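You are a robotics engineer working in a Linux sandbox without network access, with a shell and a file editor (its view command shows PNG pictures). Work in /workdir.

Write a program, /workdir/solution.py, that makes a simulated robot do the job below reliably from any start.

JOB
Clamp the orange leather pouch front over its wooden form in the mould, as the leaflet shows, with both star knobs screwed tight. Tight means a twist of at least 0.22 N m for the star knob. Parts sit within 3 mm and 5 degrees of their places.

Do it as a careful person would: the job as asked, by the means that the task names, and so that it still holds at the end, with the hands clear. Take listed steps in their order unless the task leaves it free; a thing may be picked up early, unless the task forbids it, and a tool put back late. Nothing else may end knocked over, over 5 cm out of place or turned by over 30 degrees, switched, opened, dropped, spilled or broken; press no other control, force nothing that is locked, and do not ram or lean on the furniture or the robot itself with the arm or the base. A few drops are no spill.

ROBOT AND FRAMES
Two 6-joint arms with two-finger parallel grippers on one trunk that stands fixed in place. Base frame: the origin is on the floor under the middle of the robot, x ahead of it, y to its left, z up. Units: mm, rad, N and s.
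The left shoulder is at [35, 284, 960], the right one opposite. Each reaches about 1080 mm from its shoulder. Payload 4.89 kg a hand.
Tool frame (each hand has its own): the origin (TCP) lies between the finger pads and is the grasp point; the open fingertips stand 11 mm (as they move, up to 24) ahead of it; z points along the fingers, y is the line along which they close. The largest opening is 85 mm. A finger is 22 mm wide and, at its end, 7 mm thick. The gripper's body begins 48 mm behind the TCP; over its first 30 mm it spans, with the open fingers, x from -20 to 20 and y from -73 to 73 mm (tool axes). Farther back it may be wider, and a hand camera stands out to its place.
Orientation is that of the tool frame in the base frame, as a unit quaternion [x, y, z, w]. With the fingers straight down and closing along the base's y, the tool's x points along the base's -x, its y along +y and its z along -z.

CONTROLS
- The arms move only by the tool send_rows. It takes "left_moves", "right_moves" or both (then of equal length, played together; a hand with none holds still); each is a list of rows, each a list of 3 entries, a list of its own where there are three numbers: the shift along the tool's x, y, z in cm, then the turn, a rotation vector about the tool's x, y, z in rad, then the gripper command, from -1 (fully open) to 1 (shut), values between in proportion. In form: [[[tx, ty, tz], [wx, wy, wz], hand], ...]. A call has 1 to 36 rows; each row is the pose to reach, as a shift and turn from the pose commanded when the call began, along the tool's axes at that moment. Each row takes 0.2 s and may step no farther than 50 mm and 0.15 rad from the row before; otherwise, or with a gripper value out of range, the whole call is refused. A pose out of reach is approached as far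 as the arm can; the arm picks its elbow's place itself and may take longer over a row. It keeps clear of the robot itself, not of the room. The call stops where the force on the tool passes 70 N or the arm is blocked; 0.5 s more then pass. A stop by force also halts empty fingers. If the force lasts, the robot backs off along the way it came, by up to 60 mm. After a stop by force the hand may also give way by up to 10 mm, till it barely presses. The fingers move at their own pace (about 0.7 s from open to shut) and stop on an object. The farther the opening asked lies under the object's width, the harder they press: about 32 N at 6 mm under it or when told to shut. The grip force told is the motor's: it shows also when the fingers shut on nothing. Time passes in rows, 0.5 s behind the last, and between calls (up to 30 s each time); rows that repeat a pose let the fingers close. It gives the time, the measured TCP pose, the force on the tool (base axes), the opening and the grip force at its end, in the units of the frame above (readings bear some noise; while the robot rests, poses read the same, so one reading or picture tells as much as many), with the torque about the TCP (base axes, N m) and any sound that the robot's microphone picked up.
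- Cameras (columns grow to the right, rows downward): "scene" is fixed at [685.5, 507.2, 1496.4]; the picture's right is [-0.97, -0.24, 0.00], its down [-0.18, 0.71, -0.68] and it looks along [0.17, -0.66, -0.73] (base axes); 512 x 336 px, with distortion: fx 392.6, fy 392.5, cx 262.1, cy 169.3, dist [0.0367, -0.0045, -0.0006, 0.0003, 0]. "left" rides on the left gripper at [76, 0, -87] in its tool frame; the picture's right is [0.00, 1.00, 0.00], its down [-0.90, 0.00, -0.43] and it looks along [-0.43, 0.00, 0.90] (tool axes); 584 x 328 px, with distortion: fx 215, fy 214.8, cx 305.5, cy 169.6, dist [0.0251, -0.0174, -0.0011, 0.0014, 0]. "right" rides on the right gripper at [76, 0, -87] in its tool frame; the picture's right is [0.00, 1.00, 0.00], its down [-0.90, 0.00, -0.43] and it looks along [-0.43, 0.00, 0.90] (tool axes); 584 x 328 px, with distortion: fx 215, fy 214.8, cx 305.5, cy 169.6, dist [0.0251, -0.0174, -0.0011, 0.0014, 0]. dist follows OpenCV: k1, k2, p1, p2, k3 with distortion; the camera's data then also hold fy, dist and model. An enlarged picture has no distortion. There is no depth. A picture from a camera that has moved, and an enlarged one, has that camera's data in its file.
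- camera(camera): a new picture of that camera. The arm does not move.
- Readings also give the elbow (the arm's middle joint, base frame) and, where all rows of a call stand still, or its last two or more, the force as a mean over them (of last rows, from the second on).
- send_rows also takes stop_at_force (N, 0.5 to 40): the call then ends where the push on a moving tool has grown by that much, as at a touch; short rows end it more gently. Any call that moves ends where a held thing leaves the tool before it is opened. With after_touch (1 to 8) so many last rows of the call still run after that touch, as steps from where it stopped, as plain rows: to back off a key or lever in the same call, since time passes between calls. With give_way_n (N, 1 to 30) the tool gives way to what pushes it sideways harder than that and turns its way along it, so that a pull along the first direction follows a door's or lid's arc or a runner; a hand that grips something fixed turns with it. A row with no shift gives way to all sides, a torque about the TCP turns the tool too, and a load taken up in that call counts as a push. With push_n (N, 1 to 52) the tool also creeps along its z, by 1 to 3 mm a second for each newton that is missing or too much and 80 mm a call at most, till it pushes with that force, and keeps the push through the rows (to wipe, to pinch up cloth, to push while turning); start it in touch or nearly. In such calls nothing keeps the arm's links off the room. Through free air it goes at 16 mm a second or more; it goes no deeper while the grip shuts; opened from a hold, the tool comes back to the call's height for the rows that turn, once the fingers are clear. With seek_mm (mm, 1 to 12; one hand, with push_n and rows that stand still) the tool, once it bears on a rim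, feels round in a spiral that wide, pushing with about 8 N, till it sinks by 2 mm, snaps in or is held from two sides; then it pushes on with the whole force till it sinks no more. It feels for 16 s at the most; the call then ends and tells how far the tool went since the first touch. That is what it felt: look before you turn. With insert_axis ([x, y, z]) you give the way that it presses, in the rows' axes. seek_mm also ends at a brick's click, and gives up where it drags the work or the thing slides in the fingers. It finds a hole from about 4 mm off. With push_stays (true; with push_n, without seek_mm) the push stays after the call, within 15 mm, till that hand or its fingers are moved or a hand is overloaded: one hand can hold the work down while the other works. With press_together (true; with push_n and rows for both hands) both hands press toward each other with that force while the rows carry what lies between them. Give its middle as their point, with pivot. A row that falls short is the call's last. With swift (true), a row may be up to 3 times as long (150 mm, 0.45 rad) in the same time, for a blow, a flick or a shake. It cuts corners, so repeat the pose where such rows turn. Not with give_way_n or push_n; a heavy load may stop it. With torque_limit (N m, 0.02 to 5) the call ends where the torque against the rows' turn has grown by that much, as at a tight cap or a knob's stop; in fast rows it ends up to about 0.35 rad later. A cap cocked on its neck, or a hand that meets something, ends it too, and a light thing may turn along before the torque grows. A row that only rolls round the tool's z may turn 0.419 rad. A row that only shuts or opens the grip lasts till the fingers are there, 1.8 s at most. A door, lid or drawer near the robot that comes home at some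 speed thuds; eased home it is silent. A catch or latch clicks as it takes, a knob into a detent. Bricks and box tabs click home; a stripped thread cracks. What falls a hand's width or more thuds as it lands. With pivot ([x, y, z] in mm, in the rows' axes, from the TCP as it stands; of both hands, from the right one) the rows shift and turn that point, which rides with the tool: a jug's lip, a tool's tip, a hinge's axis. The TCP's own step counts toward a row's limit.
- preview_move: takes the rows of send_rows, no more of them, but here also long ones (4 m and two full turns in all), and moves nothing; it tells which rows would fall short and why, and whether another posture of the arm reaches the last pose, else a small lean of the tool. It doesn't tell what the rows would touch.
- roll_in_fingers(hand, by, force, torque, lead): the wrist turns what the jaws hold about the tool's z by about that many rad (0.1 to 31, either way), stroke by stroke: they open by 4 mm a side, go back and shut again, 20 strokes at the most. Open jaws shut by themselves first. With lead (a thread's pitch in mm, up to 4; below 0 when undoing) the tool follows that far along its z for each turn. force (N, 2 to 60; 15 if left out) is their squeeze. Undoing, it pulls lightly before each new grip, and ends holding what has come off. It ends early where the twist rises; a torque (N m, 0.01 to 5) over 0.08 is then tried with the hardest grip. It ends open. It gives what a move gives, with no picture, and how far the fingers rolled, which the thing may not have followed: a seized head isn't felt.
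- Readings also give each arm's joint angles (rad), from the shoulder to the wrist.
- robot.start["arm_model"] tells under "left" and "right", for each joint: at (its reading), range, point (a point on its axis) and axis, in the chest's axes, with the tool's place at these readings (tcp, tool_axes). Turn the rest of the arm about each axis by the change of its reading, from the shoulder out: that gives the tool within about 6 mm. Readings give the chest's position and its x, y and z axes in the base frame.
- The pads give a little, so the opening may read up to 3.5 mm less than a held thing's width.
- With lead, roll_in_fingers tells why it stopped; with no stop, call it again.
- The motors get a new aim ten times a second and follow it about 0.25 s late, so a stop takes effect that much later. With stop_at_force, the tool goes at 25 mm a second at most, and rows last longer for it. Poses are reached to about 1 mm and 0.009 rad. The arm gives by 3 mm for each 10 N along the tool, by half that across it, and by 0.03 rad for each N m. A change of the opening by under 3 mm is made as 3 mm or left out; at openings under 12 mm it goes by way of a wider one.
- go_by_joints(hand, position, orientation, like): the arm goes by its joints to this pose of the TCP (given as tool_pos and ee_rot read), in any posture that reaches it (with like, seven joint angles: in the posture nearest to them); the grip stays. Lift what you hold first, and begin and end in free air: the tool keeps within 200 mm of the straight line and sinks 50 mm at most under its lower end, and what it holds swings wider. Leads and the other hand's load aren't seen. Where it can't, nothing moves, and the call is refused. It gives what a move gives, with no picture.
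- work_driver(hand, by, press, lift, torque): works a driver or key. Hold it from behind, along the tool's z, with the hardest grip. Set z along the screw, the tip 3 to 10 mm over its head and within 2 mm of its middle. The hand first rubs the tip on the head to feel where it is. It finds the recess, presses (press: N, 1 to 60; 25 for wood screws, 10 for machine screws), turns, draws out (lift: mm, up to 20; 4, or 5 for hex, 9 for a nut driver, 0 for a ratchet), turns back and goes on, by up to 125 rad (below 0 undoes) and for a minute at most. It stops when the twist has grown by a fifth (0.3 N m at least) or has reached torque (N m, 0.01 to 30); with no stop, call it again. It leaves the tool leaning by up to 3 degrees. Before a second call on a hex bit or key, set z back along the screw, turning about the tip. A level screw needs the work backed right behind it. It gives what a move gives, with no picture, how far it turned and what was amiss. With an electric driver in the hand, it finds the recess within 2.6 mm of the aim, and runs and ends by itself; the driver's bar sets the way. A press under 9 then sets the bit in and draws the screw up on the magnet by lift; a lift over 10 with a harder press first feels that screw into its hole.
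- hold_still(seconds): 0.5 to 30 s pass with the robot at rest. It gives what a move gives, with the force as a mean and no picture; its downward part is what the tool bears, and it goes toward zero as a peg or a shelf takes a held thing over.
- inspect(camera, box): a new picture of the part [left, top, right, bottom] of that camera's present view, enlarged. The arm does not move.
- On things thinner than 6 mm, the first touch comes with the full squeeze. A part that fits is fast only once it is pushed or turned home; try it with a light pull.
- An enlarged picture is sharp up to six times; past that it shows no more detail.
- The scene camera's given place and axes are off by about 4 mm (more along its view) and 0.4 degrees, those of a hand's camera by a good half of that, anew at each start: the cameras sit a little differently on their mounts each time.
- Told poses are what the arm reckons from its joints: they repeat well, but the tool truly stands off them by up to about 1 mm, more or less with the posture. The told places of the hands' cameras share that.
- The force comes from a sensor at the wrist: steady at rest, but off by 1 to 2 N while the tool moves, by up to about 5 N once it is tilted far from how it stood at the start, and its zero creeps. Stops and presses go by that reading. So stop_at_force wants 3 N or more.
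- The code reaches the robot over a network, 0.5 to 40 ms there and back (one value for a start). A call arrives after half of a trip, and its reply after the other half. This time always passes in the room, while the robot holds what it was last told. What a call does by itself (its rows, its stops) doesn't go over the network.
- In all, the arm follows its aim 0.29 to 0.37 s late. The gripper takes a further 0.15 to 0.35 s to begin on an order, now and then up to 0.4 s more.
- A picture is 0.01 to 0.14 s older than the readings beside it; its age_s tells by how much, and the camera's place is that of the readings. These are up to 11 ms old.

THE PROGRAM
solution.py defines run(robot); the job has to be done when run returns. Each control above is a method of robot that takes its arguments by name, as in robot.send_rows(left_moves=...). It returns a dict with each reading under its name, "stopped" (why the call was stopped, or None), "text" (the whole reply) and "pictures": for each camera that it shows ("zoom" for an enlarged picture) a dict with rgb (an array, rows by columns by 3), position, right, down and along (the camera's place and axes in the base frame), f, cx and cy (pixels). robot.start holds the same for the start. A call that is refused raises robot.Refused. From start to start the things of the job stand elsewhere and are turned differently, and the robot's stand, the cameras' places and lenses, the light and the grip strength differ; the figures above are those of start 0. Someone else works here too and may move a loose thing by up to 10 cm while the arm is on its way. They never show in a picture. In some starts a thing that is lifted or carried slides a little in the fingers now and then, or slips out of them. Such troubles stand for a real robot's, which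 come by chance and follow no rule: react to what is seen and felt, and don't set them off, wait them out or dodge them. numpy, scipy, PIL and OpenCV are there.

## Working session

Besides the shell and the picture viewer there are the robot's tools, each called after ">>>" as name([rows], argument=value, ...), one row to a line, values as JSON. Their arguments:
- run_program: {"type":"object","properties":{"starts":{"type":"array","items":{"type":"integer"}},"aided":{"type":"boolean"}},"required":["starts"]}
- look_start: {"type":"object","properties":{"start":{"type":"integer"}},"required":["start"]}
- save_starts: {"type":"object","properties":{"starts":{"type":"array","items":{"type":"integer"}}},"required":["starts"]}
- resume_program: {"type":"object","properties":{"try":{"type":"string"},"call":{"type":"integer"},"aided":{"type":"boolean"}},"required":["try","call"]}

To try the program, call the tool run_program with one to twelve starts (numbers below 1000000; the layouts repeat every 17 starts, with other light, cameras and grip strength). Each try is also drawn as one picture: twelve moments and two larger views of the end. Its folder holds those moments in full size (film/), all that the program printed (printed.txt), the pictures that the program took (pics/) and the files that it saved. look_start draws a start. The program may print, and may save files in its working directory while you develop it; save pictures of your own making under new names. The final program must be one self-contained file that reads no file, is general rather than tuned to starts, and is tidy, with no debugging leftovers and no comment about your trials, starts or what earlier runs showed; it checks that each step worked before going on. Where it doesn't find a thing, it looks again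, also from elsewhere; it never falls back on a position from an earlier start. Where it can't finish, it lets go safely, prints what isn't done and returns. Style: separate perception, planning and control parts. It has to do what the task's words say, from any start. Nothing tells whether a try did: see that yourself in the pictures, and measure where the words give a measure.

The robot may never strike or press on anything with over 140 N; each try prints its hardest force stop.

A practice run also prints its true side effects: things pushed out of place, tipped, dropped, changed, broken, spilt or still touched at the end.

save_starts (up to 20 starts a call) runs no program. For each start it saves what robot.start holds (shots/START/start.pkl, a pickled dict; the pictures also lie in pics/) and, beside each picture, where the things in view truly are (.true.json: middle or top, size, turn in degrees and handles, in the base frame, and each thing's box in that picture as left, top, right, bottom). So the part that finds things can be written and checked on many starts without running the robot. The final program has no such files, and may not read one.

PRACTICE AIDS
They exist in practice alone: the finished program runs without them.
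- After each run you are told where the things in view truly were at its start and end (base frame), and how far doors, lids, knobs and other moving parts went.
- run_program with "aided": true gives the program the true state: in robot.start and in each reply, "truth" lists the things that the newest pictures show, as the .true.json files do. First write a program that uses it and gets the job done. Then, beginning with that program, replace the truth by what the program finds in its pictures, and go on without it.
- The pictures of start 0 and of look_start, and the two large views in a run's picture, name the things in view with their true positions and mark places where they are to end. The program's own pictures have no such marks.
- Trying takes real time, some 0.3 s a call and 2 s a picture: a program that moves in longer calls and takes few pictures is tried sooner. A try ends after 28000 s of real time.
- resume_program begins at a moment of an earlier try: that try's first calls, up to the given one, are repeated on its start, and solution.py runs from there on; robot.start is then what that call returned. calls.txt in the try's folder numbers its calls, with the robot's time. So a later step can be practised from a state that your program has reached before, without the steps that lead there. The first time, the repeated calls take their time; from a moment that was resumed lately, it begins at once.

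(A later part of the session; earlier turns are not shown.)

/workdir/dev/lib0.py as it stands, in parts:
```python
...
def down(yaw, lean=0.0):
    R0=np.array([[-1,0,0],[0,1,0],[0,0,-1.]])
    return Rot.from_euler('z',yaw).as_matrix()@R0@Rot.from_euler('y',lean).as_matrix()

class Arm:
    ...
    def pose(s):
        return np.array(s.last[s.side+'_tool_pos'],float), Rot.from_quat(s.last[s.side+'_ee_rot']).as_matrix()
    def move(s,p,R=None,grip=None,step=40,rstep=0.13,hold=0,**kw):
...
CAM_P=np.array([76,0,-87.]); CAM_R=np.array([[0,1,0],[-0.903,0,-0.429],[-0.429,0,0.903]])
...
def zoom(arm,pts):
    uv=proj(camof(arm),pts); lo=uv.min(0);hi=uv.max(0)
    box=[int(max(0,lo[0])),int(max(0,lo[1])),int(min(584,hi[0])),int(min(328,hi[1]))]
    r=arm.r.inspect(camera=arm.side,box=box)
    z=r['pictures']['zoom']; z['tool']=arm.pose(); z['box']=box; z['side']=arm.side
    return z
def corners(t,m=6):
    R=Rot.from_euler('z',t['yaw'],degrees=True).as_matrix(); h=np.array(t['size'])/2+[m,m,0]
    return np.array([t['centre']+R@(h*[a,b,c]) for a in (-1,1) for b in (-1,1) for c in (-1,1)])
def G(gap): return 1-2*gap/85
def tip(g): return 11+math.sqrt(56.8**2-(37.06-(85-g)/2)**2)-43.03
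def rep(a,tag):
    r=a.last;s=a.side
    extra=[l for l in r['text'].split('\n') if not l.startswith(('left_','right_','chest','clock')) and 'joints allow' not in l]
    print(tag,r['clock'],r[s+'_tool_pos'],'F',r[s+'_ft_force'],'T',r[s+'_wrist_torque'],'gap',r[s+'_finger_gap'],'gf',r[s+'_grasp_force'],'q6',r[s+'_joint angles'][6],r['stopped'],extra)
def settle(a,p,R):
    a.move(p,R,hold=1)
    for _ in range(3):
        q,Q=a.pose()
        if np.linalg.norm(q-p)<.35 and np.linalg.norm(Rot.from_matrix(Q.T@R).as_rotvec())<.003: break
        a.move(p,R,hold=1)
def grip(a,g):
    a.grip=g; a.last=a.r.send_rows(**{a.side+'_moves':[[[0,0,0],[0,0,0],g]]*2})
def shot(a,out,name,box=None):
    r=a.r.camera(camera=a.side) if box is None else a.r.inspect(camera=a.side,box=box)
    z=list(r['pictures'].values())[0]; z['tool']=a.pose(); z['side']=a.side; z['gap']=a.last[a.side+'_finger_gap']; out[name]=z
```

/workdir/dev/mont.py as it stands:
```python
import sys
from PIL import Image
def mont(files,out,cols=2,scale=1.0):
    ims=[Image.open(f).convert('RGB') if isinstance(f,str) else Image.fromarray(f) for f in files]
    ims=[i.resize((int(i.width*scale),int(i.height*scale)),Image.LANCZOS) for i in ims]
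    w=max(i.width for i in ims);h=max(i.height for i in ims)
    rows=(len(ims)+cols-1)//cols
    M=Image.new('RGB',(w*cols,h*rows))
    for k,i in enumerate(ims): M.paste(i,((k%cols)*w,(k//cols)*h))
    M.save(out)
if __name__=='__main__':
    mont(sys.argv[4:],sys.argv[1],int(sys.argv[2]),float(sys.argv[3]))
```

View /tmp/a.png

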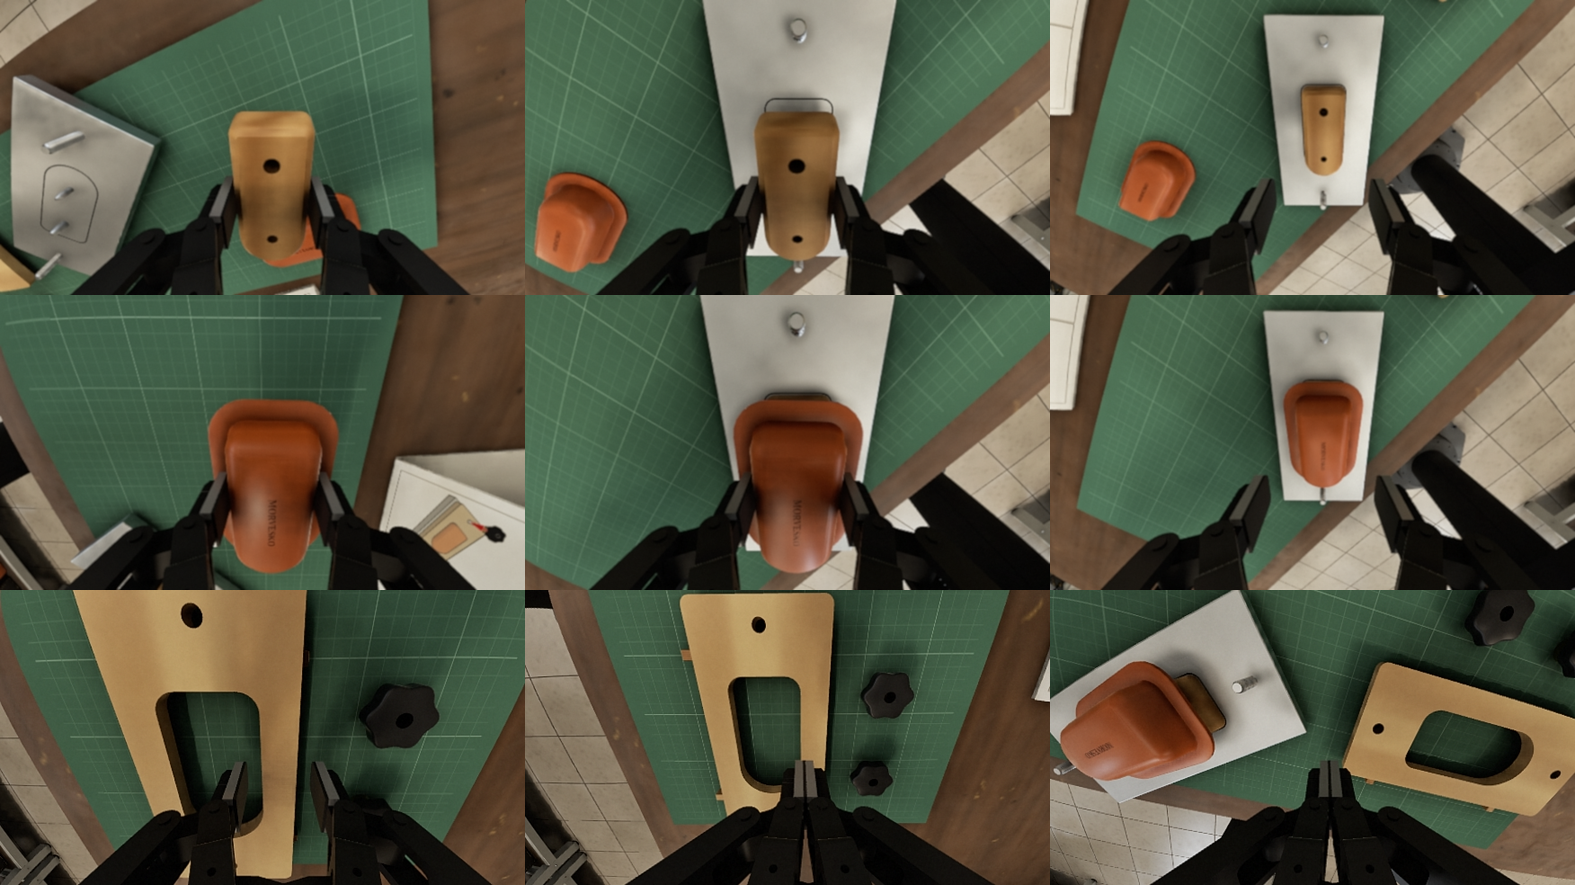

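```bash
cd /workdir; cat dev/lib0.py > solution.py; cat >> solution.py <<'EOF'

def run(robot):
    L=Arm(robot,'left'); Rr=Arm(robot,'right'); out={}
    rad=np.radians
    def tr(n):
        return [t for t in robot.camera(camera='scene')['truth'] if t['name']==n][0]
    try:
        for k,(depth,st) in enumerate(((14,30),(12,30),(10,30),(8,5),(8,30),(6,5))):
            t=tr('clamp frame'); c=np.array([*t['centre'][:2],0]); y=rad(t['yaw']); R=down(y)
            off=lambda a:np.array([-np.sin(a),np.cos(a),0])*39
            zt=774-depth+tip(22)
            Rr.move(c+off(y)+[0,0,850],R,grip=G(42)); settle(Rr,c+off(y)+[0,0,zt],R)
            grip(Rr,1); rep(Rr,'gripped %d'%depth)
            Rr.move(c+off(y)+[0,0,zt+30],R,hold=4,step=st); rep(Rr,'lifted'); print(tr('clamp frame'))
            Rr.move(c+off(y)+[0,0,zt+30],R,hold=20,step=st); print(tr('clamp frame'))
            Rr.move(c+off(y)+[0,0,zt],R,step=3,stop_at_force=8); grip(Rr,G(42)); Rr.move(c+off(y)+[0,0,850],R)
        for k,(zt,g) in enumerate(((6,1),(4,1),(8,1),(6,G(51)))):
            t=tr('moulded pouch front'); c=t['centre'][:2]; y=rad(t['yaw']); R=down(y); w=53; print(t)
            L.move([*c,850],R,grip=G(w+18)); settle(L,np.array([*c,752+zt+tip(w)]),R)
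            grip(L,g); rep(L,'gripped'); print(tr('moulded pouch front'))
            L.move([*c,752+zt+tip(w)+40],R,hold=2); rep(L,'lifted'); print(tr('moulded pouch front'))
            L.move([*c,752+zt+tip(w)],R,step=3,stop_at_force=8); grip(L,G(w+18));L.move([*c,850],R)
    finally:
        pickle.dump(out,open('out.pkl','wb'))
EOF
python3 -c "
import pickle,sys
sys.path.insert(0,'dev')
from mont import mont
o=pickle.load(open('dev/exp5.pkl','rb'))
mont([o[k]['rgb'][60:,180:430] for k in ['form_open','form_held','pouch_open','pouch_held']],'/tmp/a.png',4,1.3)
"
```

```text
(no output)
```

View /tmp/a.png

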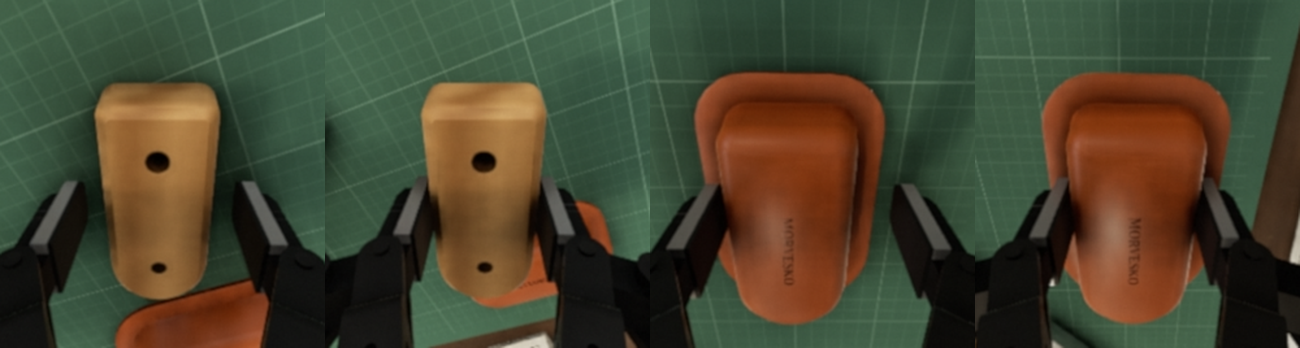

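>>> run_program(starts=[4], aided=true)

```text
start 4: the program ran to its end; ended at 175 s after 136 calls; force stops 0; side effects: none; picture: runs/006_start4/film.png
truly, at the start (base frame, mm): mould base middle [670.0, -24.0, 775.0], turned 127.0 degrees; pouch form middle [693.0, 187.0, 764.0], turned -22.0 degrees; moulded pouch front middle [806.0, 179.0, 766.0], turned -90.0 degrees; clamp frame middle [703.0, -290.0, 768.0], turned -90.0 degrees; star knob middle [809.0, -251.0, 764.0], turned -90.0 degrees; star knob middle [808.0, -331.0, 764.0], turned -90.0 degrees; pouch mould board middle [740.0, -40.0, 751.0], turned -90.0 degrees
truly, at the end (base frame, mm): mould base middle [670.0, -24.0, 775.0], turned 127.0 degrees; pouch form middle [693.0, 187.0, 764.0], turned -22.0 degrees; moulded pouch front middle [806.0, 180.0, 766.0], turned -90.0 degrees; clamp frame middle [701.0, -290.0, 768.0], turned -89.0 degrees; star knob middle [809.0, -251.0, 764.0], turned -90.0 degrees; star knob middle [808.0, -331.0, 764.0], turned -90.0 degrees; pouch mould board middle [740.0, -40.0, 751.0], turned -90.0 degrees; pouch mould leaflet middle [1042.0, -45.0, 873.0], turned -86.0 degrees
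79.0] F [0.3, 0.2, -0.1] T [0.0, 0.03, 0.0] gap 52.8 gf 32.7 q6 -1.433 None []
{'name': 'moulded pouch front', 'centre': [806.0, 179.0, 766.0], 'size': [132.0, 78.0, 28.0], 'yaw': -90.0, 'tilt': 0, 'foot_top_z': [752.0, 780.0]}
lifted 125.5 [805.6, 179.0, 818.4] F [-0.3, 0.3, -0.6] T [-0.03, -0.03, 0.01] gap 52.8 gf 32.3 q6 -1.429 None []
{'name': 'moulded pouch front', 'centre': [806.0, 179.0, 805.0], 'size': [132.0, 78.0, 28.0], 'yaw': -90.0, 'tilt': 1, 'foot_top_z': [791.0, 820.0]}
{'name': 'moulded pouch front', 'centre': [806.0, 179.0, 766.0], 'size': [132.0, 78.0, 28.0], 'yaw': -90.0, 'tilt': 0, 'foot_top_z': [752.0, 780.0]}
gripped 138.9 [806.2, 178.6, 777.0] F [0.2, 0.1, -0.3] T [-0.04, 0.03, 0.0] gap 53.2 gf 33.0 q6 -1.431 None []
{'name': 'moulded pouch front', 'centre': [806.0, 179.0, 766.0], 'size': [132.0, 78.0, 28.0], 'yaw': -90.0, 'tilt': 0, 'foot_top_z': [752.0, 780.0]}
lifted 140.1 [806.0, 179.2, 816.9] F [0.3, 0.3, -0.4] T [-0.05, 0.01, -0.01] gap 53.2 gf 32.9 q6 -1.426 None []
{'name': 'moulded pouch front', 'centre': [806.0, 180.0, 806.0], 'size': [132.0, 78.0, 28.0], 'yaw': -89.0, 'tilt': 0, 'foot_top_z': [792.0, 820.0]}
{'name': 'moulded pouch front', 'centre': [806.0, 180.0, 766.0], 'size': [132.0, 78.0, 28.0], 'yaw': -90.0, 'tilt': 0, 'foot_top_z': [752.0, 780.0]}
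gripped 153.3 [805.3, 180.1, 780.8] F [0.4, -0.2, -0.2] T [0.0, 0.04, 0.01] gap 52.4 gf 32.5 q6 -1.435 None []
{'name': 'moulded pouch front', 'centre': [805.0, 180.0, 766.0], 'size': [132.0, 78.0, 28.0], 'yaw': -90.0, 'tilt': 0, 'foot_top_z': [752.0, 780.0]}
lifted 154.5 [806.7, 180.1, 820.6] F [-0.1, -0.3, -0.7] T [0.02, 0.0, 0.0] gap 52.4 gf 32.8 q6 -1.435 None []
{'name': 'moulded pouch front', 'centre': [807.0, 180.0, 806.0], 'size': [132.0, 78.0, 28.0], 'yaw': -90.0, 'tilt': 0, 'foot_top_z': [792.0, 820.0]}
{'name': 'moulded pouch front', 'centre': [806.0, 180.0, 766.0], 'size': [132.0, 78.0, 28.0], 'yaw': -90.0, 'tilt': 0, 'foot_top_z': [752.0, 780.0]}
gripped 167.3 [805.8, 180.0, 779.1] F [-1.2, 0.8, 3.1] T [-0.18, -0.05, -0.04] gap 52.8 gf 17.8 q6 -1.426 None []
{'name': 'moulded pouch front', 'centre': [806.0, 180.0, 766.0], 'size': [132.0, 78.0, 28.0], 'yaw': -90.0, 'tilt': 0, 'foot_top_z': [752.0, 780.0]}
lifted 168.6 [805.8, 180.2, 818.1] F [0.0, 0.1, -0.5] T [-0.03, -0.01, 0.0] gap 52.8 gf 17.6 q6 -1.435 None []
{'name': 'moulded pouch front', 'centre': [806.0, 180.0, 805.0], 'size': [132.0, 78.0, 28.0], 'yaw': -90.0, 'tilt': 0, 'foot_top_z': [791.0, 819.0]}
```

```bash
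cd /workdir; head -24 runs/006_start4/printed.txt | sed "s/'name': 'clamp frame', //; s/'size'[^]]*\], //" | cut -c1-200
```

```text
gripped 14 9.2 [741.9, -290.0, 784.6] F [-0.9, -0.3, 2.2] T [0.23, 0.16, 0.01] gap 21.6 gf 32.8 q6 1.566 None []
lifted 10.8 [742.2, -289.9, 814.5] F [0.0, -0.3, -1.2] T [0.05, -0.06, -0.01] gap 21.6 gf 32.6 q6 1.567 None []
{'centre': [703.0, -290.0, 798.0], 'yaw': -90.0, 'tilt': 0, 'foot_top_z': [791.0, 805.0]}
{'centre': [703.0, -290.0, 798.0], 'yaw': -90.0, 'tilt': 0, 'foot_top_z': [791.0, 805.0]}
gripped 12 27.6 [741.6, -291.3, 786.9] F [0.2, -0.1, -0.1] T [0.01, 0.05, -0.03] gap 22.0 gf 32.8 q6 1.564 None []
lifted 29.2 [742.3, -291.0, 816.0] F [0.3, -0.1, -1.6] T [0.01, -0.02, -0.01] gap 22.0 gf 32.8 q6 1.566 None []
{'centre': [703.0, -290.0, 797.0], 'yaw': -90.0, 'tilt': 0, 'foot_top_z': [791.0, 803.0]}
{'centre': [703.0, -290.0, 798.0], 'yaw': -89.0, 'tilt': 0, 'foot_top_z': [792.0, 805.0]}
gripped 10 46.5 [741.8, -290.3, 789.3] F [0.6, 0.4, -0.3] T [-0.1, 0.01, 0.01] gap 21.6 gf 32.6 q6 1.569 None []
lifted 48.1 [742.5, -290.4, 818.0] F [-0.3, 0.3, -1.3] T [-0.04, -0.09, -0.01] gap 21.6 gf 32.8 q6 1.566 None []
{'centre': [703.0, -290.0, 797.0], 'yaw': -90.0, 'tilt': 1, 'foot_top_z': [790.0, 804.0]}
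{'centre': [703.0, -290.0, 797.0], 'yaw': -90.0, 'tilt': 1, 'foot_top_z': [790.0, 805.0]}
gripped 8 64.9 [741.5, -288.3, 789.9] F [0.0, 0.5, 0.5] T [-0.08, -0.08, 0.0] gap 22.0 gf 32.6 q6 1.55 None []
lifted 67.7 [742.3, -288.4, 820.4] F [-0.1, -0.3, -1.5] T [0.06, -0.07, -0.01] gap 22.0 gf 32.7 q6 1.55 None []
{'centre': [703.0, -289.0, 799.0], 'yaw': -89.0, 'tilt': 0, 'foot_top_z': [792.0, 805.0]}
{'centre': [703.0, -289.0, 799.0], 'yaw': -89.0, 'tilt': 0, 'foot_top_z': [792.0, 805.0]}
gripped 8 84.4 [742.0, -288.6, 791.1] F [0.2, -0.6, 0.2] T [0.13, 0.04, 0.03] gap 21.6 gf 33.5 q6 1.55 None []
lifted 86.0 [742.0, -288.0, 820.2] F [0.3, 0.0, -1.2] T [0.01, -0.02, 0.0] gap 21.6 gf 33.0 q6 1.553 None []
{'centre': [703.0, -289.0, 797.0], 'yaw': -89.0, 'tilt': 1, 'foot_top_z': [790.0, 804.0]}
{'centre': [703.0, -289.0, 798.0], 'yaw': -89.0, 'tilt': 0, 'foot_top_z': [791.0, 804.0]}
gripped 6 102.6 [741.2, -289.2, 793.2] F [0.4, -0.2, -0.4] T [0.0, 0.02, -0.01] gap 21.6 gf 32.9 q6 1.552 None []
lifted 104.0 [741.9, -289.2, 815.1] F [0.2, 0.3, -0.3] T [-0.04, 0.03, -0.02] gap 0.0 gf 27.4 q6 1.548 stopped in row 5 (right hand): the held thing left the tool; the commanded pose is now the measur
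{'centre': [703.0, -290.0, 768.0], 'yaw': -89.0, 'tilt': 0, 'foot_top_z': [762.0, 774.0]}
{'centre': [703.0, -290.0, 768.0], 'yaw': -89.0, 'tilt': 0, 'foot_top_z': [762.0, 774.0]}
```

```bash
cd /workdir; cat dev/lib0.py > solution.py; cat >> solution.py <<'EOF'

def run(robot):
    L=Arm(robot,'left'); Rr=Arm(robot,'right'); out={}
    rad=np.radians
    def tr(n):
        return [t for t in robot.camera(camera='scene')['truth'] if t['name']==n]
    def pt(*ns):
        print('   TRUE',[(t['name'],t['centre'],t['yaw'],t['tilt']) for t in robot.camera(camera='scene')['truth'] if t['name'] in ns])
    B=np.array([669.3,-23.3,752]); by=rad(126.9)
    Rr.move([550,-450,1000],down(0))
    try:
        for name,full,c,y,w,zt,lift in (('form','pouch form',[692.6,187.7],rad(-22.13),46,5,60),('pouch','moulded pouch front',[805.6,180.07],rad(-90.32),53,6,60)):
            R=down(y)
            L.move([*c,850],R,grip=G(w+18)); t=tr(full)[0]; print(t)
            if np.linalg.norm(np.array(t['centre'][:2])-c)>2: c=np.array(t['centre'][:2])+[-.5,.7]; y=rad(t['yaw']); R=down(y); L.move([*c,850],R)
            settle(L,np.array([*c,752+zt+tip(w)]),R)
            grip(L,1)
            L.move([*c,752+zt+tip(w)+lift],R,hold=2)
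            L.move([*B[:2],752+zt+tip(w)+lift],down((y+by)/2)); R=down(by)
            settle(L,np.array([*B[:2],752+zt+tip(w)+18+28]),R); rep(L,'over'); shot(L,out,name+'_over')
            L.move([*B[:2],752+zt+tip(w)+18-3],R,step=3,stop_at_force=8); rep(L,'down'); shot(L,out,name+'_down')
            grip(L,G(w+14))
            L.move([*B[:2],900],R); shot(L,out,name+'_done'); L.move([*B[:2],900],down(0)); pt(full)
        L.move([550,450,1000],down(0))
        B=np.array([669.8,-24,752])
        c=np.array([703.3,-290.3,0]); y=rad(-90.42); R=down(y)
        off=lambda a:np.array([-np.sin(a),np.cos(a),0])*39
        zt=774-11+tip(22)
        Rr.move(c+off(y)+[0,0,850],R,grip=G(42)); pt('clamp frame'); settle(Rr,c+off(y)+[0,0,zt],R)
        grip(Rr,1)
        Rr.move(c+off(y)+[0,0,zt+50],R,hold=2,step=10); rep(Rr,'lifted'); shot(Rr,out,'frame_held')
        R=down(by); p=B+off(by); p[2]=zt+50
        Rr.move((p+Rr.pose()[0])/2,down((y+by)/2))
        settle(Rr,p,R); rep(Rr,'over'); shot(Rr,out,'frame_over'); pt('clamp frame')
        Rr.move(p-[0,0,32],R,step=2,stop_at_force=5); rep(Rr,'down'); shot(Rr,out,'frame_down'); pt('clamp frame')
        grip(Rr,G(27)); rep(Rr,'open'); shot(Rr,out,'frame_rel'); pt('clamp frame')
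        Rr.move(p+[0,0,40],R); shot(Rr,out,'frame_done'); Rr.move(p+[0,0,40],down(0))
        c=np.array([808.5,-250.9,0]); R=down(0); zt=752+12+tip(33)
        Rr.move(c+[0,0,860],R,grip=G(55)); pt('star knob'); settle(Rr,c+[0,0,zt],R); rep(Rr,'knob at'); shot(Rr,out,'knob_open')
        grip(Rr,1); rep(Rr,'gripped')
        Rr.move(c+[0,0,zt+55],R,hold=2); rep(Rr,'lifted'); shot(Rr,out,'knob_held')
        p=B-88*np.array([np.cos(by),np.sin(by),0]); p[2]=zt+53
        settle(Rr,p,R); rep(Rr,'over'); shot(Rr,out,'knob_over')
        Rr.move(p-[0,0,20],R,step=2,stop_at_force=5); rep(Rr,'down'); shot(Rr,out,'knob_down'); pt('star knob')
        for i in range(4):
            Rr.last=robot.roll_in_fingers(hand='right',by=31,lead=1.25,torque=0.3); rep(Rr,'roll'); shot(Rr,out,'knob_roll%d'%i)
            pt('star knob','mould base')
    finally:
        pickle.dump(out,open('out.pkl','wb'))
EOF
```

```text
(no output)
```

>>> run_program(starts=[4], aided=true)

```text
start 4: the program ran to its end; ended at 295 s after 97 calls; force stops 0; side effects: none; picture: runs/007_start4/film.png
truly, at the start (base frame, mm): mould base middle [670.0, -24.0, 775.0], turned 127.0 degrees; pouch form middle [693.0, 187.0, 764.0], turned -22.0 degrees; moulded pouch front middle [806.0, 179.0, 766.0], turned -90.0 degrees; clamp frame middle [703.0, -290.0, 768.0], turned -90.0 degrees; star knob middle [809.0, -251.0, 764.0], turned -90.0 degrees; star knob middle [808.0, -331.0, 764.0], turned -90.0 degrees; pouch mould board middle [740.0, -40.0, 751.0], turned -90.0 degrees
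truly, at the end (base frame, mm): mould base middle [670.0, -24.0, 775.0], turned 127.0 degrees; pouch form middle [670.0, -23.0, 782.0], turned 127.0 degrees; moulded pouch front middle [806.0, 180.0, 766.0], turned -90.0 degrees; clamp frame middle [699.0, -257.0, 768.0], turned -43.0 degrees; star knob middle [722.0, -95.0, 797.0], turned -90.0 degrees; star knob middle [808.0, -331.0, 764.0], turned -90.0 degrees; pouch mould board middle [740.0, -40.0, 751.0], turned -90.0 degrees; pouch mould leaflet middle [1042.0, -45.0, 873.0], turned -86.0 degrees
TRUE [('clamp frame', [699.0, -258.0, 768.0], -42.0, 0)]
   TRUE [('star knob', [809.0, -251.0, 764.0], -90.0, 0)]
knob at 101.3 [807.9, -251.7, 787.5] F [0.2, -0.5, 1.4] T [0.06, 0.04, 0.0] gap 54.8 gf 0.3 q6 0.045 None []
gripped 103.3 [807.6, -251.4, 787.8] F [0.1, -0.3, -0.3] T [0.02, 0.02, 0.0] gap 36.9 gf 32.6 q6 0.047 None []
lifted 104.7 [808.7, -251.3, 842.3] F [0.6, -0.2, -0.4] T [0.03, 0.09, 0.0] gap 36.9 gf 33.2 q6 0.044 None []
over 109.8 [722.3, -94.5, 840.5] F [0.2, -1.0, -0.4] T [0.15, 0.02, 0.01] gap 36.9 gf 32.4 q6 0.276 None []
down 112.0 [722.1, -94.5, 828.2] F [0.4, 0.2, 0.6] T [0.0, 0.12, 0.01] gap 36.9 gf 32.0 q6 0.274 stopped in row 9 (right hand): the force on the tool changed by as much as was asked; the commanded pose now lies on the row's line, as far along as the tool got ["stopped in row 9 (right hand): the force on the tool changed by as much as was asked; the commanded pose now lies on the row's line, as far along as the tool got"]
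   TRUE [('star knob', [723.0, -94.0, 805.0], -91.0, 0), ('star knob', [808.0, -331.0, 764.0], -90.0, 0)]
roll 179.0 [723.2, -94.8, 824.6] F [0.1, -0.3, 0.2] T [0.05, 0.02, 0.0] gap 54.8 gf 0.0 q6 2.709 None ['fingers rolled: 18.151', 'strokes: 7']
   TRUE [('mould base', [670.0, -24.0, 775.0], 127.0, 0), ('star knob', [723.0, -94.0, 801.0], -51.0, 0), ('star knob', [808.0, -331.0, 764.0], -90.0, 0)]
roll 245.9 [723.1, -94.7, 822.9] F [0.6, -0.9, -0.3] T [0.13, 0.1, -0.02] gap 54.8 gf 0.1 q6 2.712 None ['fingers rolled: 15.708', 'strokes: 6']
   TRUE [('mould base', [670.0, -24.0, 775.0], 127.0, 0), ('star knob', [723.0, -94.0, 798.0], 129.0, 0), ('star knob', [808.0, -331.0, 764.0], -90.0, 0)]
roll 281.9 [723.7, -95.3, 822.6] F [0.6, -0.5, 0.1] T [0.06, 0.09, -0.02] gap 54.8 gf 0.0 q6 0.445 the twist at the wrist rose to the torque asked for ['fingers rolled: 3.56', 'strokes: 4', 'stopped: the twist at the wrist rose to the torque asked for']
   TRUE [('mould base', [670.0, -24.0, 775.0], 127.0, 0), ('star knob', [722.0, -95.0, 797.0], -88.0, 0), ('star knob', [808.0, -331.0, 764.0], -90.0, 0)]
roll 295.3 [723.6, -95.4, 822.7] F [0.4, -0.2, -0.1] T [0.03, 0.06, -0.01] gap 54.0 gf 0.1 q6 0.571 the twist at the wrist rose to the torque asked for ['fingers rolled: 0.0', 'strokes: 2', 'stopped: the twist at the wrist rose to the torque asked for']
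   TRUE [('mould base', [670.0, -24.0, 775.0], 127.0, 0), ('star knob', [722.0, -95.0, 797.0], -90.0, 0), ('star knob', [808.0, -331.0, 764.0], -90.0, 0)]
```

```bash
cd /workdir; head -22 runs/007_start4/printed.txt | sed 's/; the commanded pose.*//' | cut -c1-230; cp runs/007_start4/out.pkl dev/exp7.pkl; python3 -c "
import pickle,sys
sys.path.insert(0,'dev')
from mont import mont
o=pickle.load(open('dev/exp7.pkl','rb'))
mont([o[k]['rgb'] for k in ['pouch_over','frame_held','frame_over','knob_open','knob_over','knob_roll3']],'/tmp/a.png',3,0.9)
"
```

```text
{'name': 'pouch form', 'centre': [693.0, 187.0, 764.0], 'size': [100.0, 46.0, 24.0], 'yaw': -22.0, 'tilt': 0, 'foot_top_z': [752.0, 776.0]}
over 20.2 [669.3, -23.1, 825.5] F [-0.1, 0.1, -0.7] T [-0.01, -0.03, -0.04] gap 44.8 gf 32.2 q6 2.672 None []
down 23.2 [669.8, -24.4, 797.1] F [0.8, -0.7, 1.2] T [0.01, -0.03, -0.02] gap 44.8 gf 32.5 q6 2.662 stopped in row 11 (left hand): the force on the tool changed by as much as was asked
   TRUE [('pouch form', [669.0, -24.0, 782.0], 127.0, 0)]
{'name': 'moulded pouch front', 'centre': [806.0, 179.0, 766.0], 'size': [132.0, 78.0, 28.0], 'yaw': -90.0, 'tilt': 0, 'foot_top_z': [752.0, 780.0]}
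over 51.7 [668.9, -23.5, 824.7] F [0.0, 0.4, 0.0] T [-0.08, -0.02, 0.0] gap 0.0 gf 21.9 q6 2.665 None []
down 53.4 [668.6, -23.3, 817.8] F [0.2, -0.2, 0.5] T [0.0, -0.02, 0.0] gap 0.0 gf 23.2 q6 2.665 stopped in row 6 (left hand): the force on the tool changed by as much as was asked
   TRUE [('moulded pouch front', [806.0, 180.0, 766.0], -90.0, 0)]
   TRUE [('clamp frame', [703.0, -290.0, 768.0], -90.0, 0)]
lifted 75.6 [742.2, -291.0, 838.1] F [0.5, -0.1, -1.5] T [0.03, 0.02, -0.02] gap 21.6 gf 32.3 q6 1.569 None []
over 84.0 [638.5, -47.2, 837.6] F [0.9, -0.2, 0.0] T [0.04, 0.11, 0.0] gap 0.0 gf 26.5 q6 -1.838 None []
   TRUE [('clamp frame', [699.0, -258.0, 768.0], -42.0, 0)]
down 88.0 [638.6, -47.3, 805.1] F [0.2, 0.3, 0.9] T [-0.05, 0.02, 0.02] gap 0.0 gf 26.2 q6 -1.84 None []
   TRUE [('clamp frame', [699.0, -258.0, 768.0], -42.0, 0)]
open 89.7 [638.2, -47.7, 806.0] F [-2.7, -0.8, 1.8] T [0.04, 0.06, 0.04] gap 27.6 gf 0.0 q6 -1.841 None []
   TRUE [('clamp frame', [699.0, -258.0, 768.0], -42.0, 0)]
   TRUE [('star knob', [809.0, -251.0, 764.0], -90.0, 0)]
knob at 101.3 [807.9, -251.7, 787.5] F [0.2, -0.5, 1.4] T [0.06, 0.04, 0.0] gap 54.8 gf 0.3 q6 0.045 None []
gripped 103.3 [807.6, -251.4, 787.8] F [0.1, -0.3, -0.3] T [0.02, 0.02, 0.0] gap 36.9 gf 32.6 q6 0.047 None []
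lifted 104.7 [808.7, -251.3, 842.3] F [0.6, -0.2, -0.4] T [0.03, 0.09, 0.0] gap 36.9 gf 33.2 q6 0.044 None []
over 109.8 [722.3, -94.5, 840.5] F [0.2, -1.0, -0.4] T [0.15, 0.02, 0.01] gap 36.9 gf 32.4 q6 0.276 None []
down 112.0 [722.1, -94.5, 828.2] F [0.4, 0.2, 0.6] T [0.0, 0.12, 0.01] gap 36.9 gf 32.0 q6 0.274 stopped in row 9 (right hand): the force on the tool changed by as much as was asked
```

View /tmp/a.png

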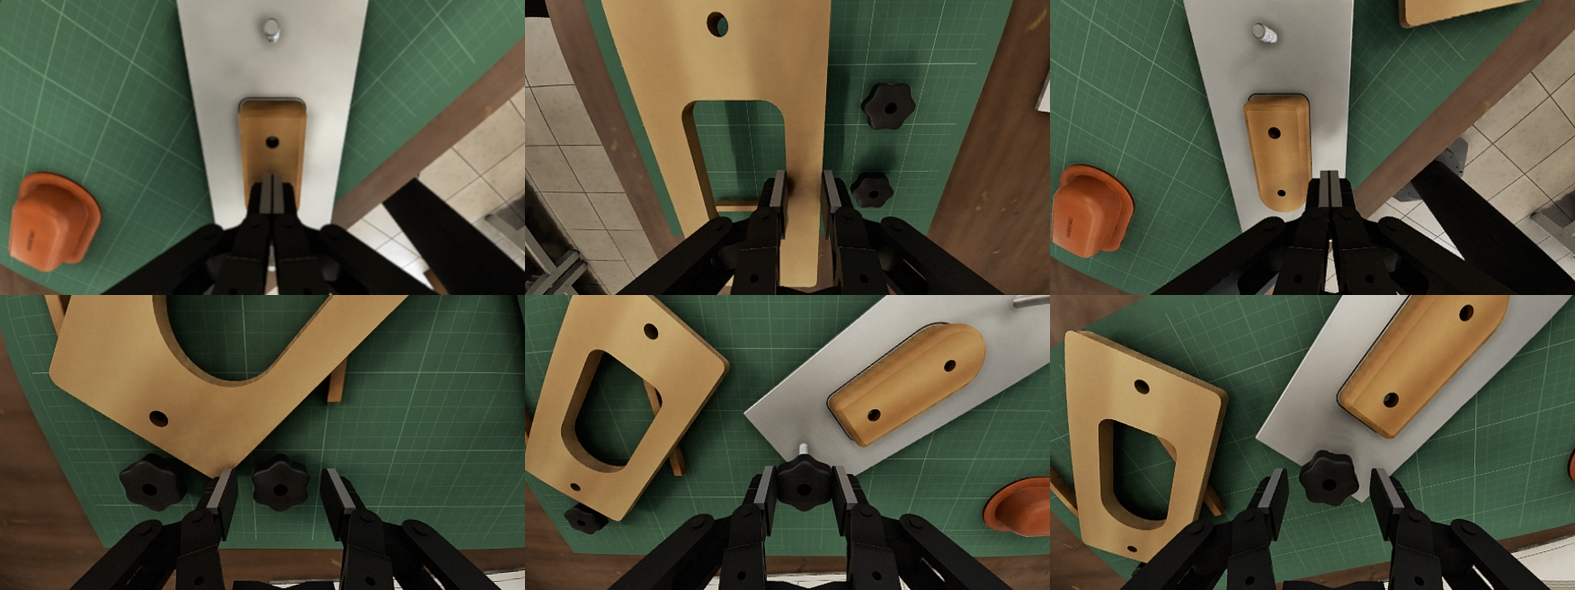

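```bash
cd /workdir; cat > dev/col.py <<'EOF'
import numpy as np,cv2,pickle,json,sys
sys.path.insert(0,'dev')
from mont import mont
from scipy.spatial.transform import Rotation as Rot
ims=[]
for s in range(17):
    d=pickle.load(open(f'shots/{s}/start.pkl','rb'))
    for cam in ('left','right'):
        p=d['pictures'][cam]; img=p['rgb']
        T=json.load(open(f'shots/{s}/pics/000_{cam}.true.json'))['things']
        row={}
        for t in T:
            loc={'mould base':[[50,35,-5],[-50,-35,-5],[50,-35,-5],[-50,35,-5]],'pouch form':[[0,0,12],[0,8,12]],'moulded pouch front':[[20,8,14],[-20,-8,14]],'clamp frame':[[0,39,6],[0,-39,6],[70,20,6],[-70,-20,6]],'star knob':[[9,0,12],[-9,0,12]]}.get(t['name'])
            if loc is None: continue
            P=np.array(loc)@Rot.from_euler('z',t['yaw'],degrees=True).as_matrix().T+t['centre']-p['position']
            uv=np.c_[p['cx']+p['f']*(P@p['right'])/(P@p['along']),p['cy']+p['f']*(P@p['down'])/(P@p['along'])].round().astype(int)
            v=[img[b,a] for a,b in uv if 0<=a<584 and 0<=b<328]
            if v: row[t['name'].split()[-1]]=np.median(v,0).astype(int).tolist()
        f=img.astype(int); g=(f[...,1]>f[...,0]*1.2)&(f[...,1]>f[...,2]*1.05)&(f[...,1]>40)
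        if cam=='left' or s%3==0: print(s,cam[0],'mat',np.median(img[g],0).astype(int).tolist(),*[f'{k} {v}' for k,v in row.items()], p['f'],p['cx'],p['cy'],p['dist'][:2])
        if s in (3,6,12,15): ims.append(img)
mont(ims,'/tmp/a.png',4,.66)
EOF
python3 dev/col.py | tr -d ','
```

```text
0 l mat [61 90 76] base [83 81 80] form [180 139 89] front [164 80 42] frame [184 152 107] knob [30 39 34] 215.0 305.5 169.6 [ 0.0251 -0.0174]
0 r mat [59 88 72] base [105 102 102] form [178 139 89] front [159 80 45] frame [177 146 100] knob [24 27 25] 215.0 305.5 169.6 [ 0.0251 -0.0174]
1 l mat [54 82 66] base [130 130 126] form [151 117 70] front [145 71 36] frame [170 144 97] knob [53 79 64] 215.0 305.5 169.6 [ 0.0251 -0.0174]
2 l mat [75 113 98] base [169 173 177] form [200 169 117] front [189 107 62] frame [211 190 147] knob [67 88 80] 215.0 305.5 169.6 [ 0.0251 -0.0174]
3 l mat [72 107 96] base [91 91 94] form [200 163 111] front [172 88 48] frame [204 176 132] knob [33 36 37] 215.0 305.5 169.6 [ 0.0251 -0.0174]
3 r mat [72 109 97] base [90 92 99] frame [46 49 54] knob [31 31 35] 215.0 305.5 169.6 [ 0.0251 -0.0174]
4 l mat [69 99 74] base [187 180 165] form [188 141 81] front [154 72 34] 215.0 305.5 169.6 [ 0.0251 -0.0174]
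5 l mat [70 97 75] base [132 125 119] form [190 144 87] front [171 88 49] frame [202 165 110] knob [22 20 18] 215.0 305.5 169.6 [ 0.0251 -0.0174]
6 l mat [40 66 61] base [162 192 216] form [154 144 106] front [118 67 41] 215.0 305.5 169.6 [ 0.0251 -0.0174]
6 r mat [53 87 77] base [145 156 162] form [144 117 76] front [111 57 33] frame [170 149 107] knob [22 25 26] 215.0 305.5 169.6 [ 0.0251 -0.0174]
7 l mat [66 96 77] base [123 120 117] form [177 132 77] front [160 76 36] frame [186 153 100] knob [30 28 27] 215.0 305.5 169.6 [ 0.0251 -0.0174]
8 l mat [67 86 65] base [156 134 121] form [198 135 77] front [173 79 40] frame [208 156 102] knob [41 41 32] 215.0 305.5 169.6 [ 0.0251 -0.0174]
9 l mat [73 107 87] base [162 158 154] form [190 149 94] front [144 68 34] frame [194 161 112] knob [36 34 32] 215.0 305.5 169.6 [ 0.0251 -0.0174]
9 r mat [90 132 108] base [212 216 213] front [174 90 55] frame [232 196 134] knob [43 41 39] 215.0 305.5 169.6 [ 0.0251 -0.0174]
10 l mat [53 83 69] base [132 134 132] form [138 108 67] front [136 70 37] frame [160 134 92] knob [24 26 24] 215.0 305.5 169.6 [ 0.0251 -0.0174]
11 l mat [59 85 67] base [143 136 130] form [151 110 65] front [160 77 38] frame [186 149 99] knob [38 49 39] 215.0 305.5 169.6 [ 0.0251 -0.0174]
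12 l mat [67 100 84] base [152 145 140] form [184 149 97] front [167 88 46] frame [191 163 117] knob [35 36 35] 215.0 305.5 169.6 [ 0.0251 -0.0174]
12 r mat [56 86 73] base [86 86 85] form [157 129 84] front [147 78 41] frame [162 138 99] knob [26 27 26] 215.0 305.5 169.6 [ 0.0251 -0.0174]
13 l mat [64 90 70] base [150 142 133] form [168 132 83] front [128 84 53] frame [191 160 110] knob [51 59 50] 215.0 305.5 169.6 [ 0.0251 -0.0174]
14 l mat [66 98 80] base [150 145 142] form [172 129 79] front [157 79 41] frame [185 151 100] knob [11 10 10] 215.0 305.5 169.6 [ 0.0251 -0.0174]
15 l mat [61 94 79] base [146 145 143] form [171 131 82] front [158 79 41] frame [186 152 104] knob [62 89 76] 215.0 305.5 169.6 [ 0.0251 -0.0174]
15 r mat [76 114 97] base [203 203 204] front [188 95 53] frame [227 184 127] knob [38 35 36] 215.0 305.5 169.6 [ 0.0251 -0.0174]
16 l mat [57 89 75] base [138 142 142] form [163 129 81] front [139 70 35] frame [183 155 109] knob [26 29 28] 215.0 305.5 169.6 [ 0.0251 -0.0174]
```

View /tmp/a.png

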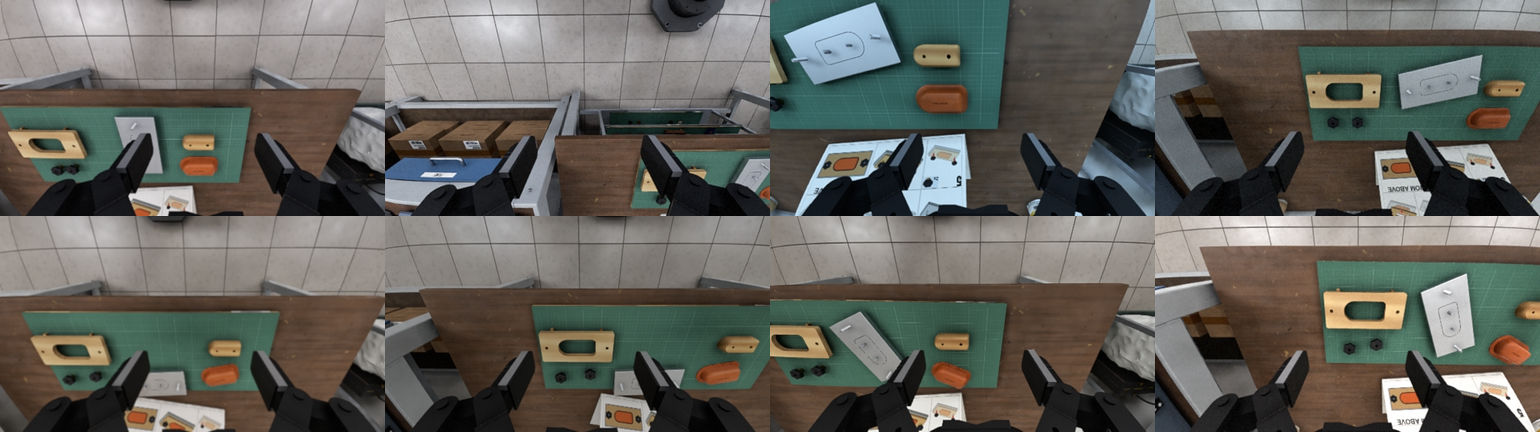

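```bash
cd /workdir; cat dev/lib0.py > solution.py; cat >> solution.py <<'EOF'

def run(robot):
    T={}
    for t in robot.start['truth']: T.setdefault(t['name'],[]).append(t)
    L=Arm(robot,'left'); Rr=Arm(robot,'right')
    out={}
    def views(arm,name,h,yaws,side=()):
        t=T[name][0]; c=np.array(t['centre'])
        for k,y in enumerate(yaws):
            R=down(y)
            arm.move(c+[0,0,h]-R[:,0]*(25 if k%2 else 55),R,hold=2)
            out.setdefault(arm.side+'_views',[]).append(zoom(arm,corners(t)))
        for y,lean in side:
            R=down(y,lean)
            cam=c-R@CAM_R[2]*230
            p=cam-R@CAM_P
            arm.move(c+[0,0,140],down(y)); arm.move(p,R,hold=2)
            out.setdefault(arm.side+'_views',[]).append(zoom(arm,corners(t)))
            arm.move(c+[0,0,140],down(y))
    Rr.move([500,-450,1000],down(0))
    for a,sg in ((L,1),(Rr,-1)):
        views(a,'mould base',120,[-2.2,-0.7,0.9,2.0],[(0.7,-0.6),(-0.7,-0.6)])
        c=np.array(T['mould base'][0]['centre'])
        a.move(c+[0,0,120],down(0),hold=3)
        shot(a,out,a.side+'_full')
        shot(a,out,a.side+'_both',[170,185,440,300])
        shot(a,out,a.side+'_f1',[160,190,260,290]); shot(a,out,a.side+'_f2',[350,190,450,290])
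        if sg>0 and T['mould base'][0]['yaw']==127:
            for k,b in enumerate(([205,60,405,220],[240,90,370,190],[260,110,350,170])): shot(a,out,'conv%d'%k,b)
            for g in (65,53,45,33,22,0):
                grip(a,G(g)); shot(a,out,'gap%d'%g)
        a.move([500,450*sg,1000],down(0),grip=-1)
    out['base']=T['mould base'][0]
    pickle.dump(out,open('out.pkl','wb'))
EOF
```

```text
(no output)
```

>>> run_program(starts=[4,6,10], aided=true)

```text
start 4: the program ran to its end; ended at 76 s after 60 calls; force stops 0; side effects: none; picture: runs/008_start4/film.png
truly, at the start (base frame, mm): mould base middle [670.0, -24.0, 775.0], turned 127.0 degrees; pouch form middle [693.0, 187.0, 764.0], turned -22.0 degrees; moulded pouch front middle [806.0, 179.0, 766.0], turned -90.0 degrees; clamp frame middle [703.0, -290.0, 768.0], turned -90.0 degrees; star knob middle [809.0, -251.0, 764.0], turned -90.0 degrees; star knob middle [808.0, -331.0, 764.0], turned -90.0 degrees; pouch mould board middle [740.0, -40.0, 751.0], turned -90.0 degrees
truly, at the end (base frame, mm): mould base middle [670.0, -24.0, 775.0], turned 127.0 degrees; pouch form middle [693.0, 187.0, 764.0], turned -22.0 degrees; moulded pouch front middle [806.0, 179.0, 766.0], turned -90.0 degrees; clamp frame middle [703.0, -290.0, 768.0], turned -90.0 degrees; star knob middle [809.0, -251.0, 764.0], turned -90.0 degrees; star knob middle [808.0, -331.0, 764.0], turned -90.0 degrees

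start 6: the program ran to its end; ended at 69 s after 45 calls; force stops 0; side effects: none; picture: runs/008_start6/film.png
truly, at the start (base frame, mm): mould base middle [625.0, -6.0, 775.0], turned 103.0 degrees; pouch form middle [641.0, 192.0, 764.0], turned -90.0 degrees; moulded pouch front middle [746.0, 192.0, 766.0], turned -90.0 degrees; clamp frame middle [646.0, -278.0, 768.0], turned -90.0 degrees; star knob middle [751.0, -238.0, 764.0], turned -90.0 degrees; star knob middle [751.0, -318.0, 764.0], turned -90.0 degrees; pouch mould leaflet middle [973.0, 47.0, 873.0], turned -85.0 degrees; pouch mould board middle [681.0, -28.0, 751.0], turned -90.0 degrees
truly, at the end (base frame, mm): mould base middle [625.0, -6.0, 775.0], turned 103.0 degrees; pouch form middle [641.0, 192.0, 764.0], turned -90.0 degrees; moulded pouch front middle [746.0, 192.0, 766.0], turned -90.0 degrees; clamp frame middle [646.0, -278.0, 768.0], turned -90.0 degrees; star knob middle [751.0, -238.0, 764.0], turned -90.0 degrees; star knob middle [751.0, -318.0, 764.0], turned -90.0 degrees

start 10: the program ran to its end; ended at 67 s after 45 calls; force stops 0; side effects: none; picture: runs/008_start10/film.png
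truly, at the start (base frame, mm): mould base middle [641.0, -74.0, 775.0], turned -63.0 degrees; pouch form middle [647.0, 134.0, 764.0], turned -89.0 degrees; moulded pouch front middle [752.0, 135.0, 766.0], turned -89.0 degrees; clamp frame middle [657.0, -336.0, 768.0], turned -89.0 degrees; star knob middle [761.0, -295.0, 764.0], turned -89.0 degrees; star knob middle [772.0, -352.0, 764.0], turned -13.0 degrees; pouch mould board middle [689.0, -85.0, 751.0], turned -89.0 degrees
truly, at the end (base frame, mm): mould base middle [641.0, -74.0, 775.0], turned -63.0 degrees; pouch form middle [647.0, 134.0, 764.0], turned -89.0 degrees; moulded pouch front middle [752.0, 135.0, 766.0], turned -89.0 degrees; clamp frame middle [657.0, -336.0, 768.0], turned -89.0 degrees; star knob middle [761.0, -295.0, 764.0], turned -89.0 degrees; star knob middle [772.0, -352.0, 764.0], turned -13.0 degrees
```

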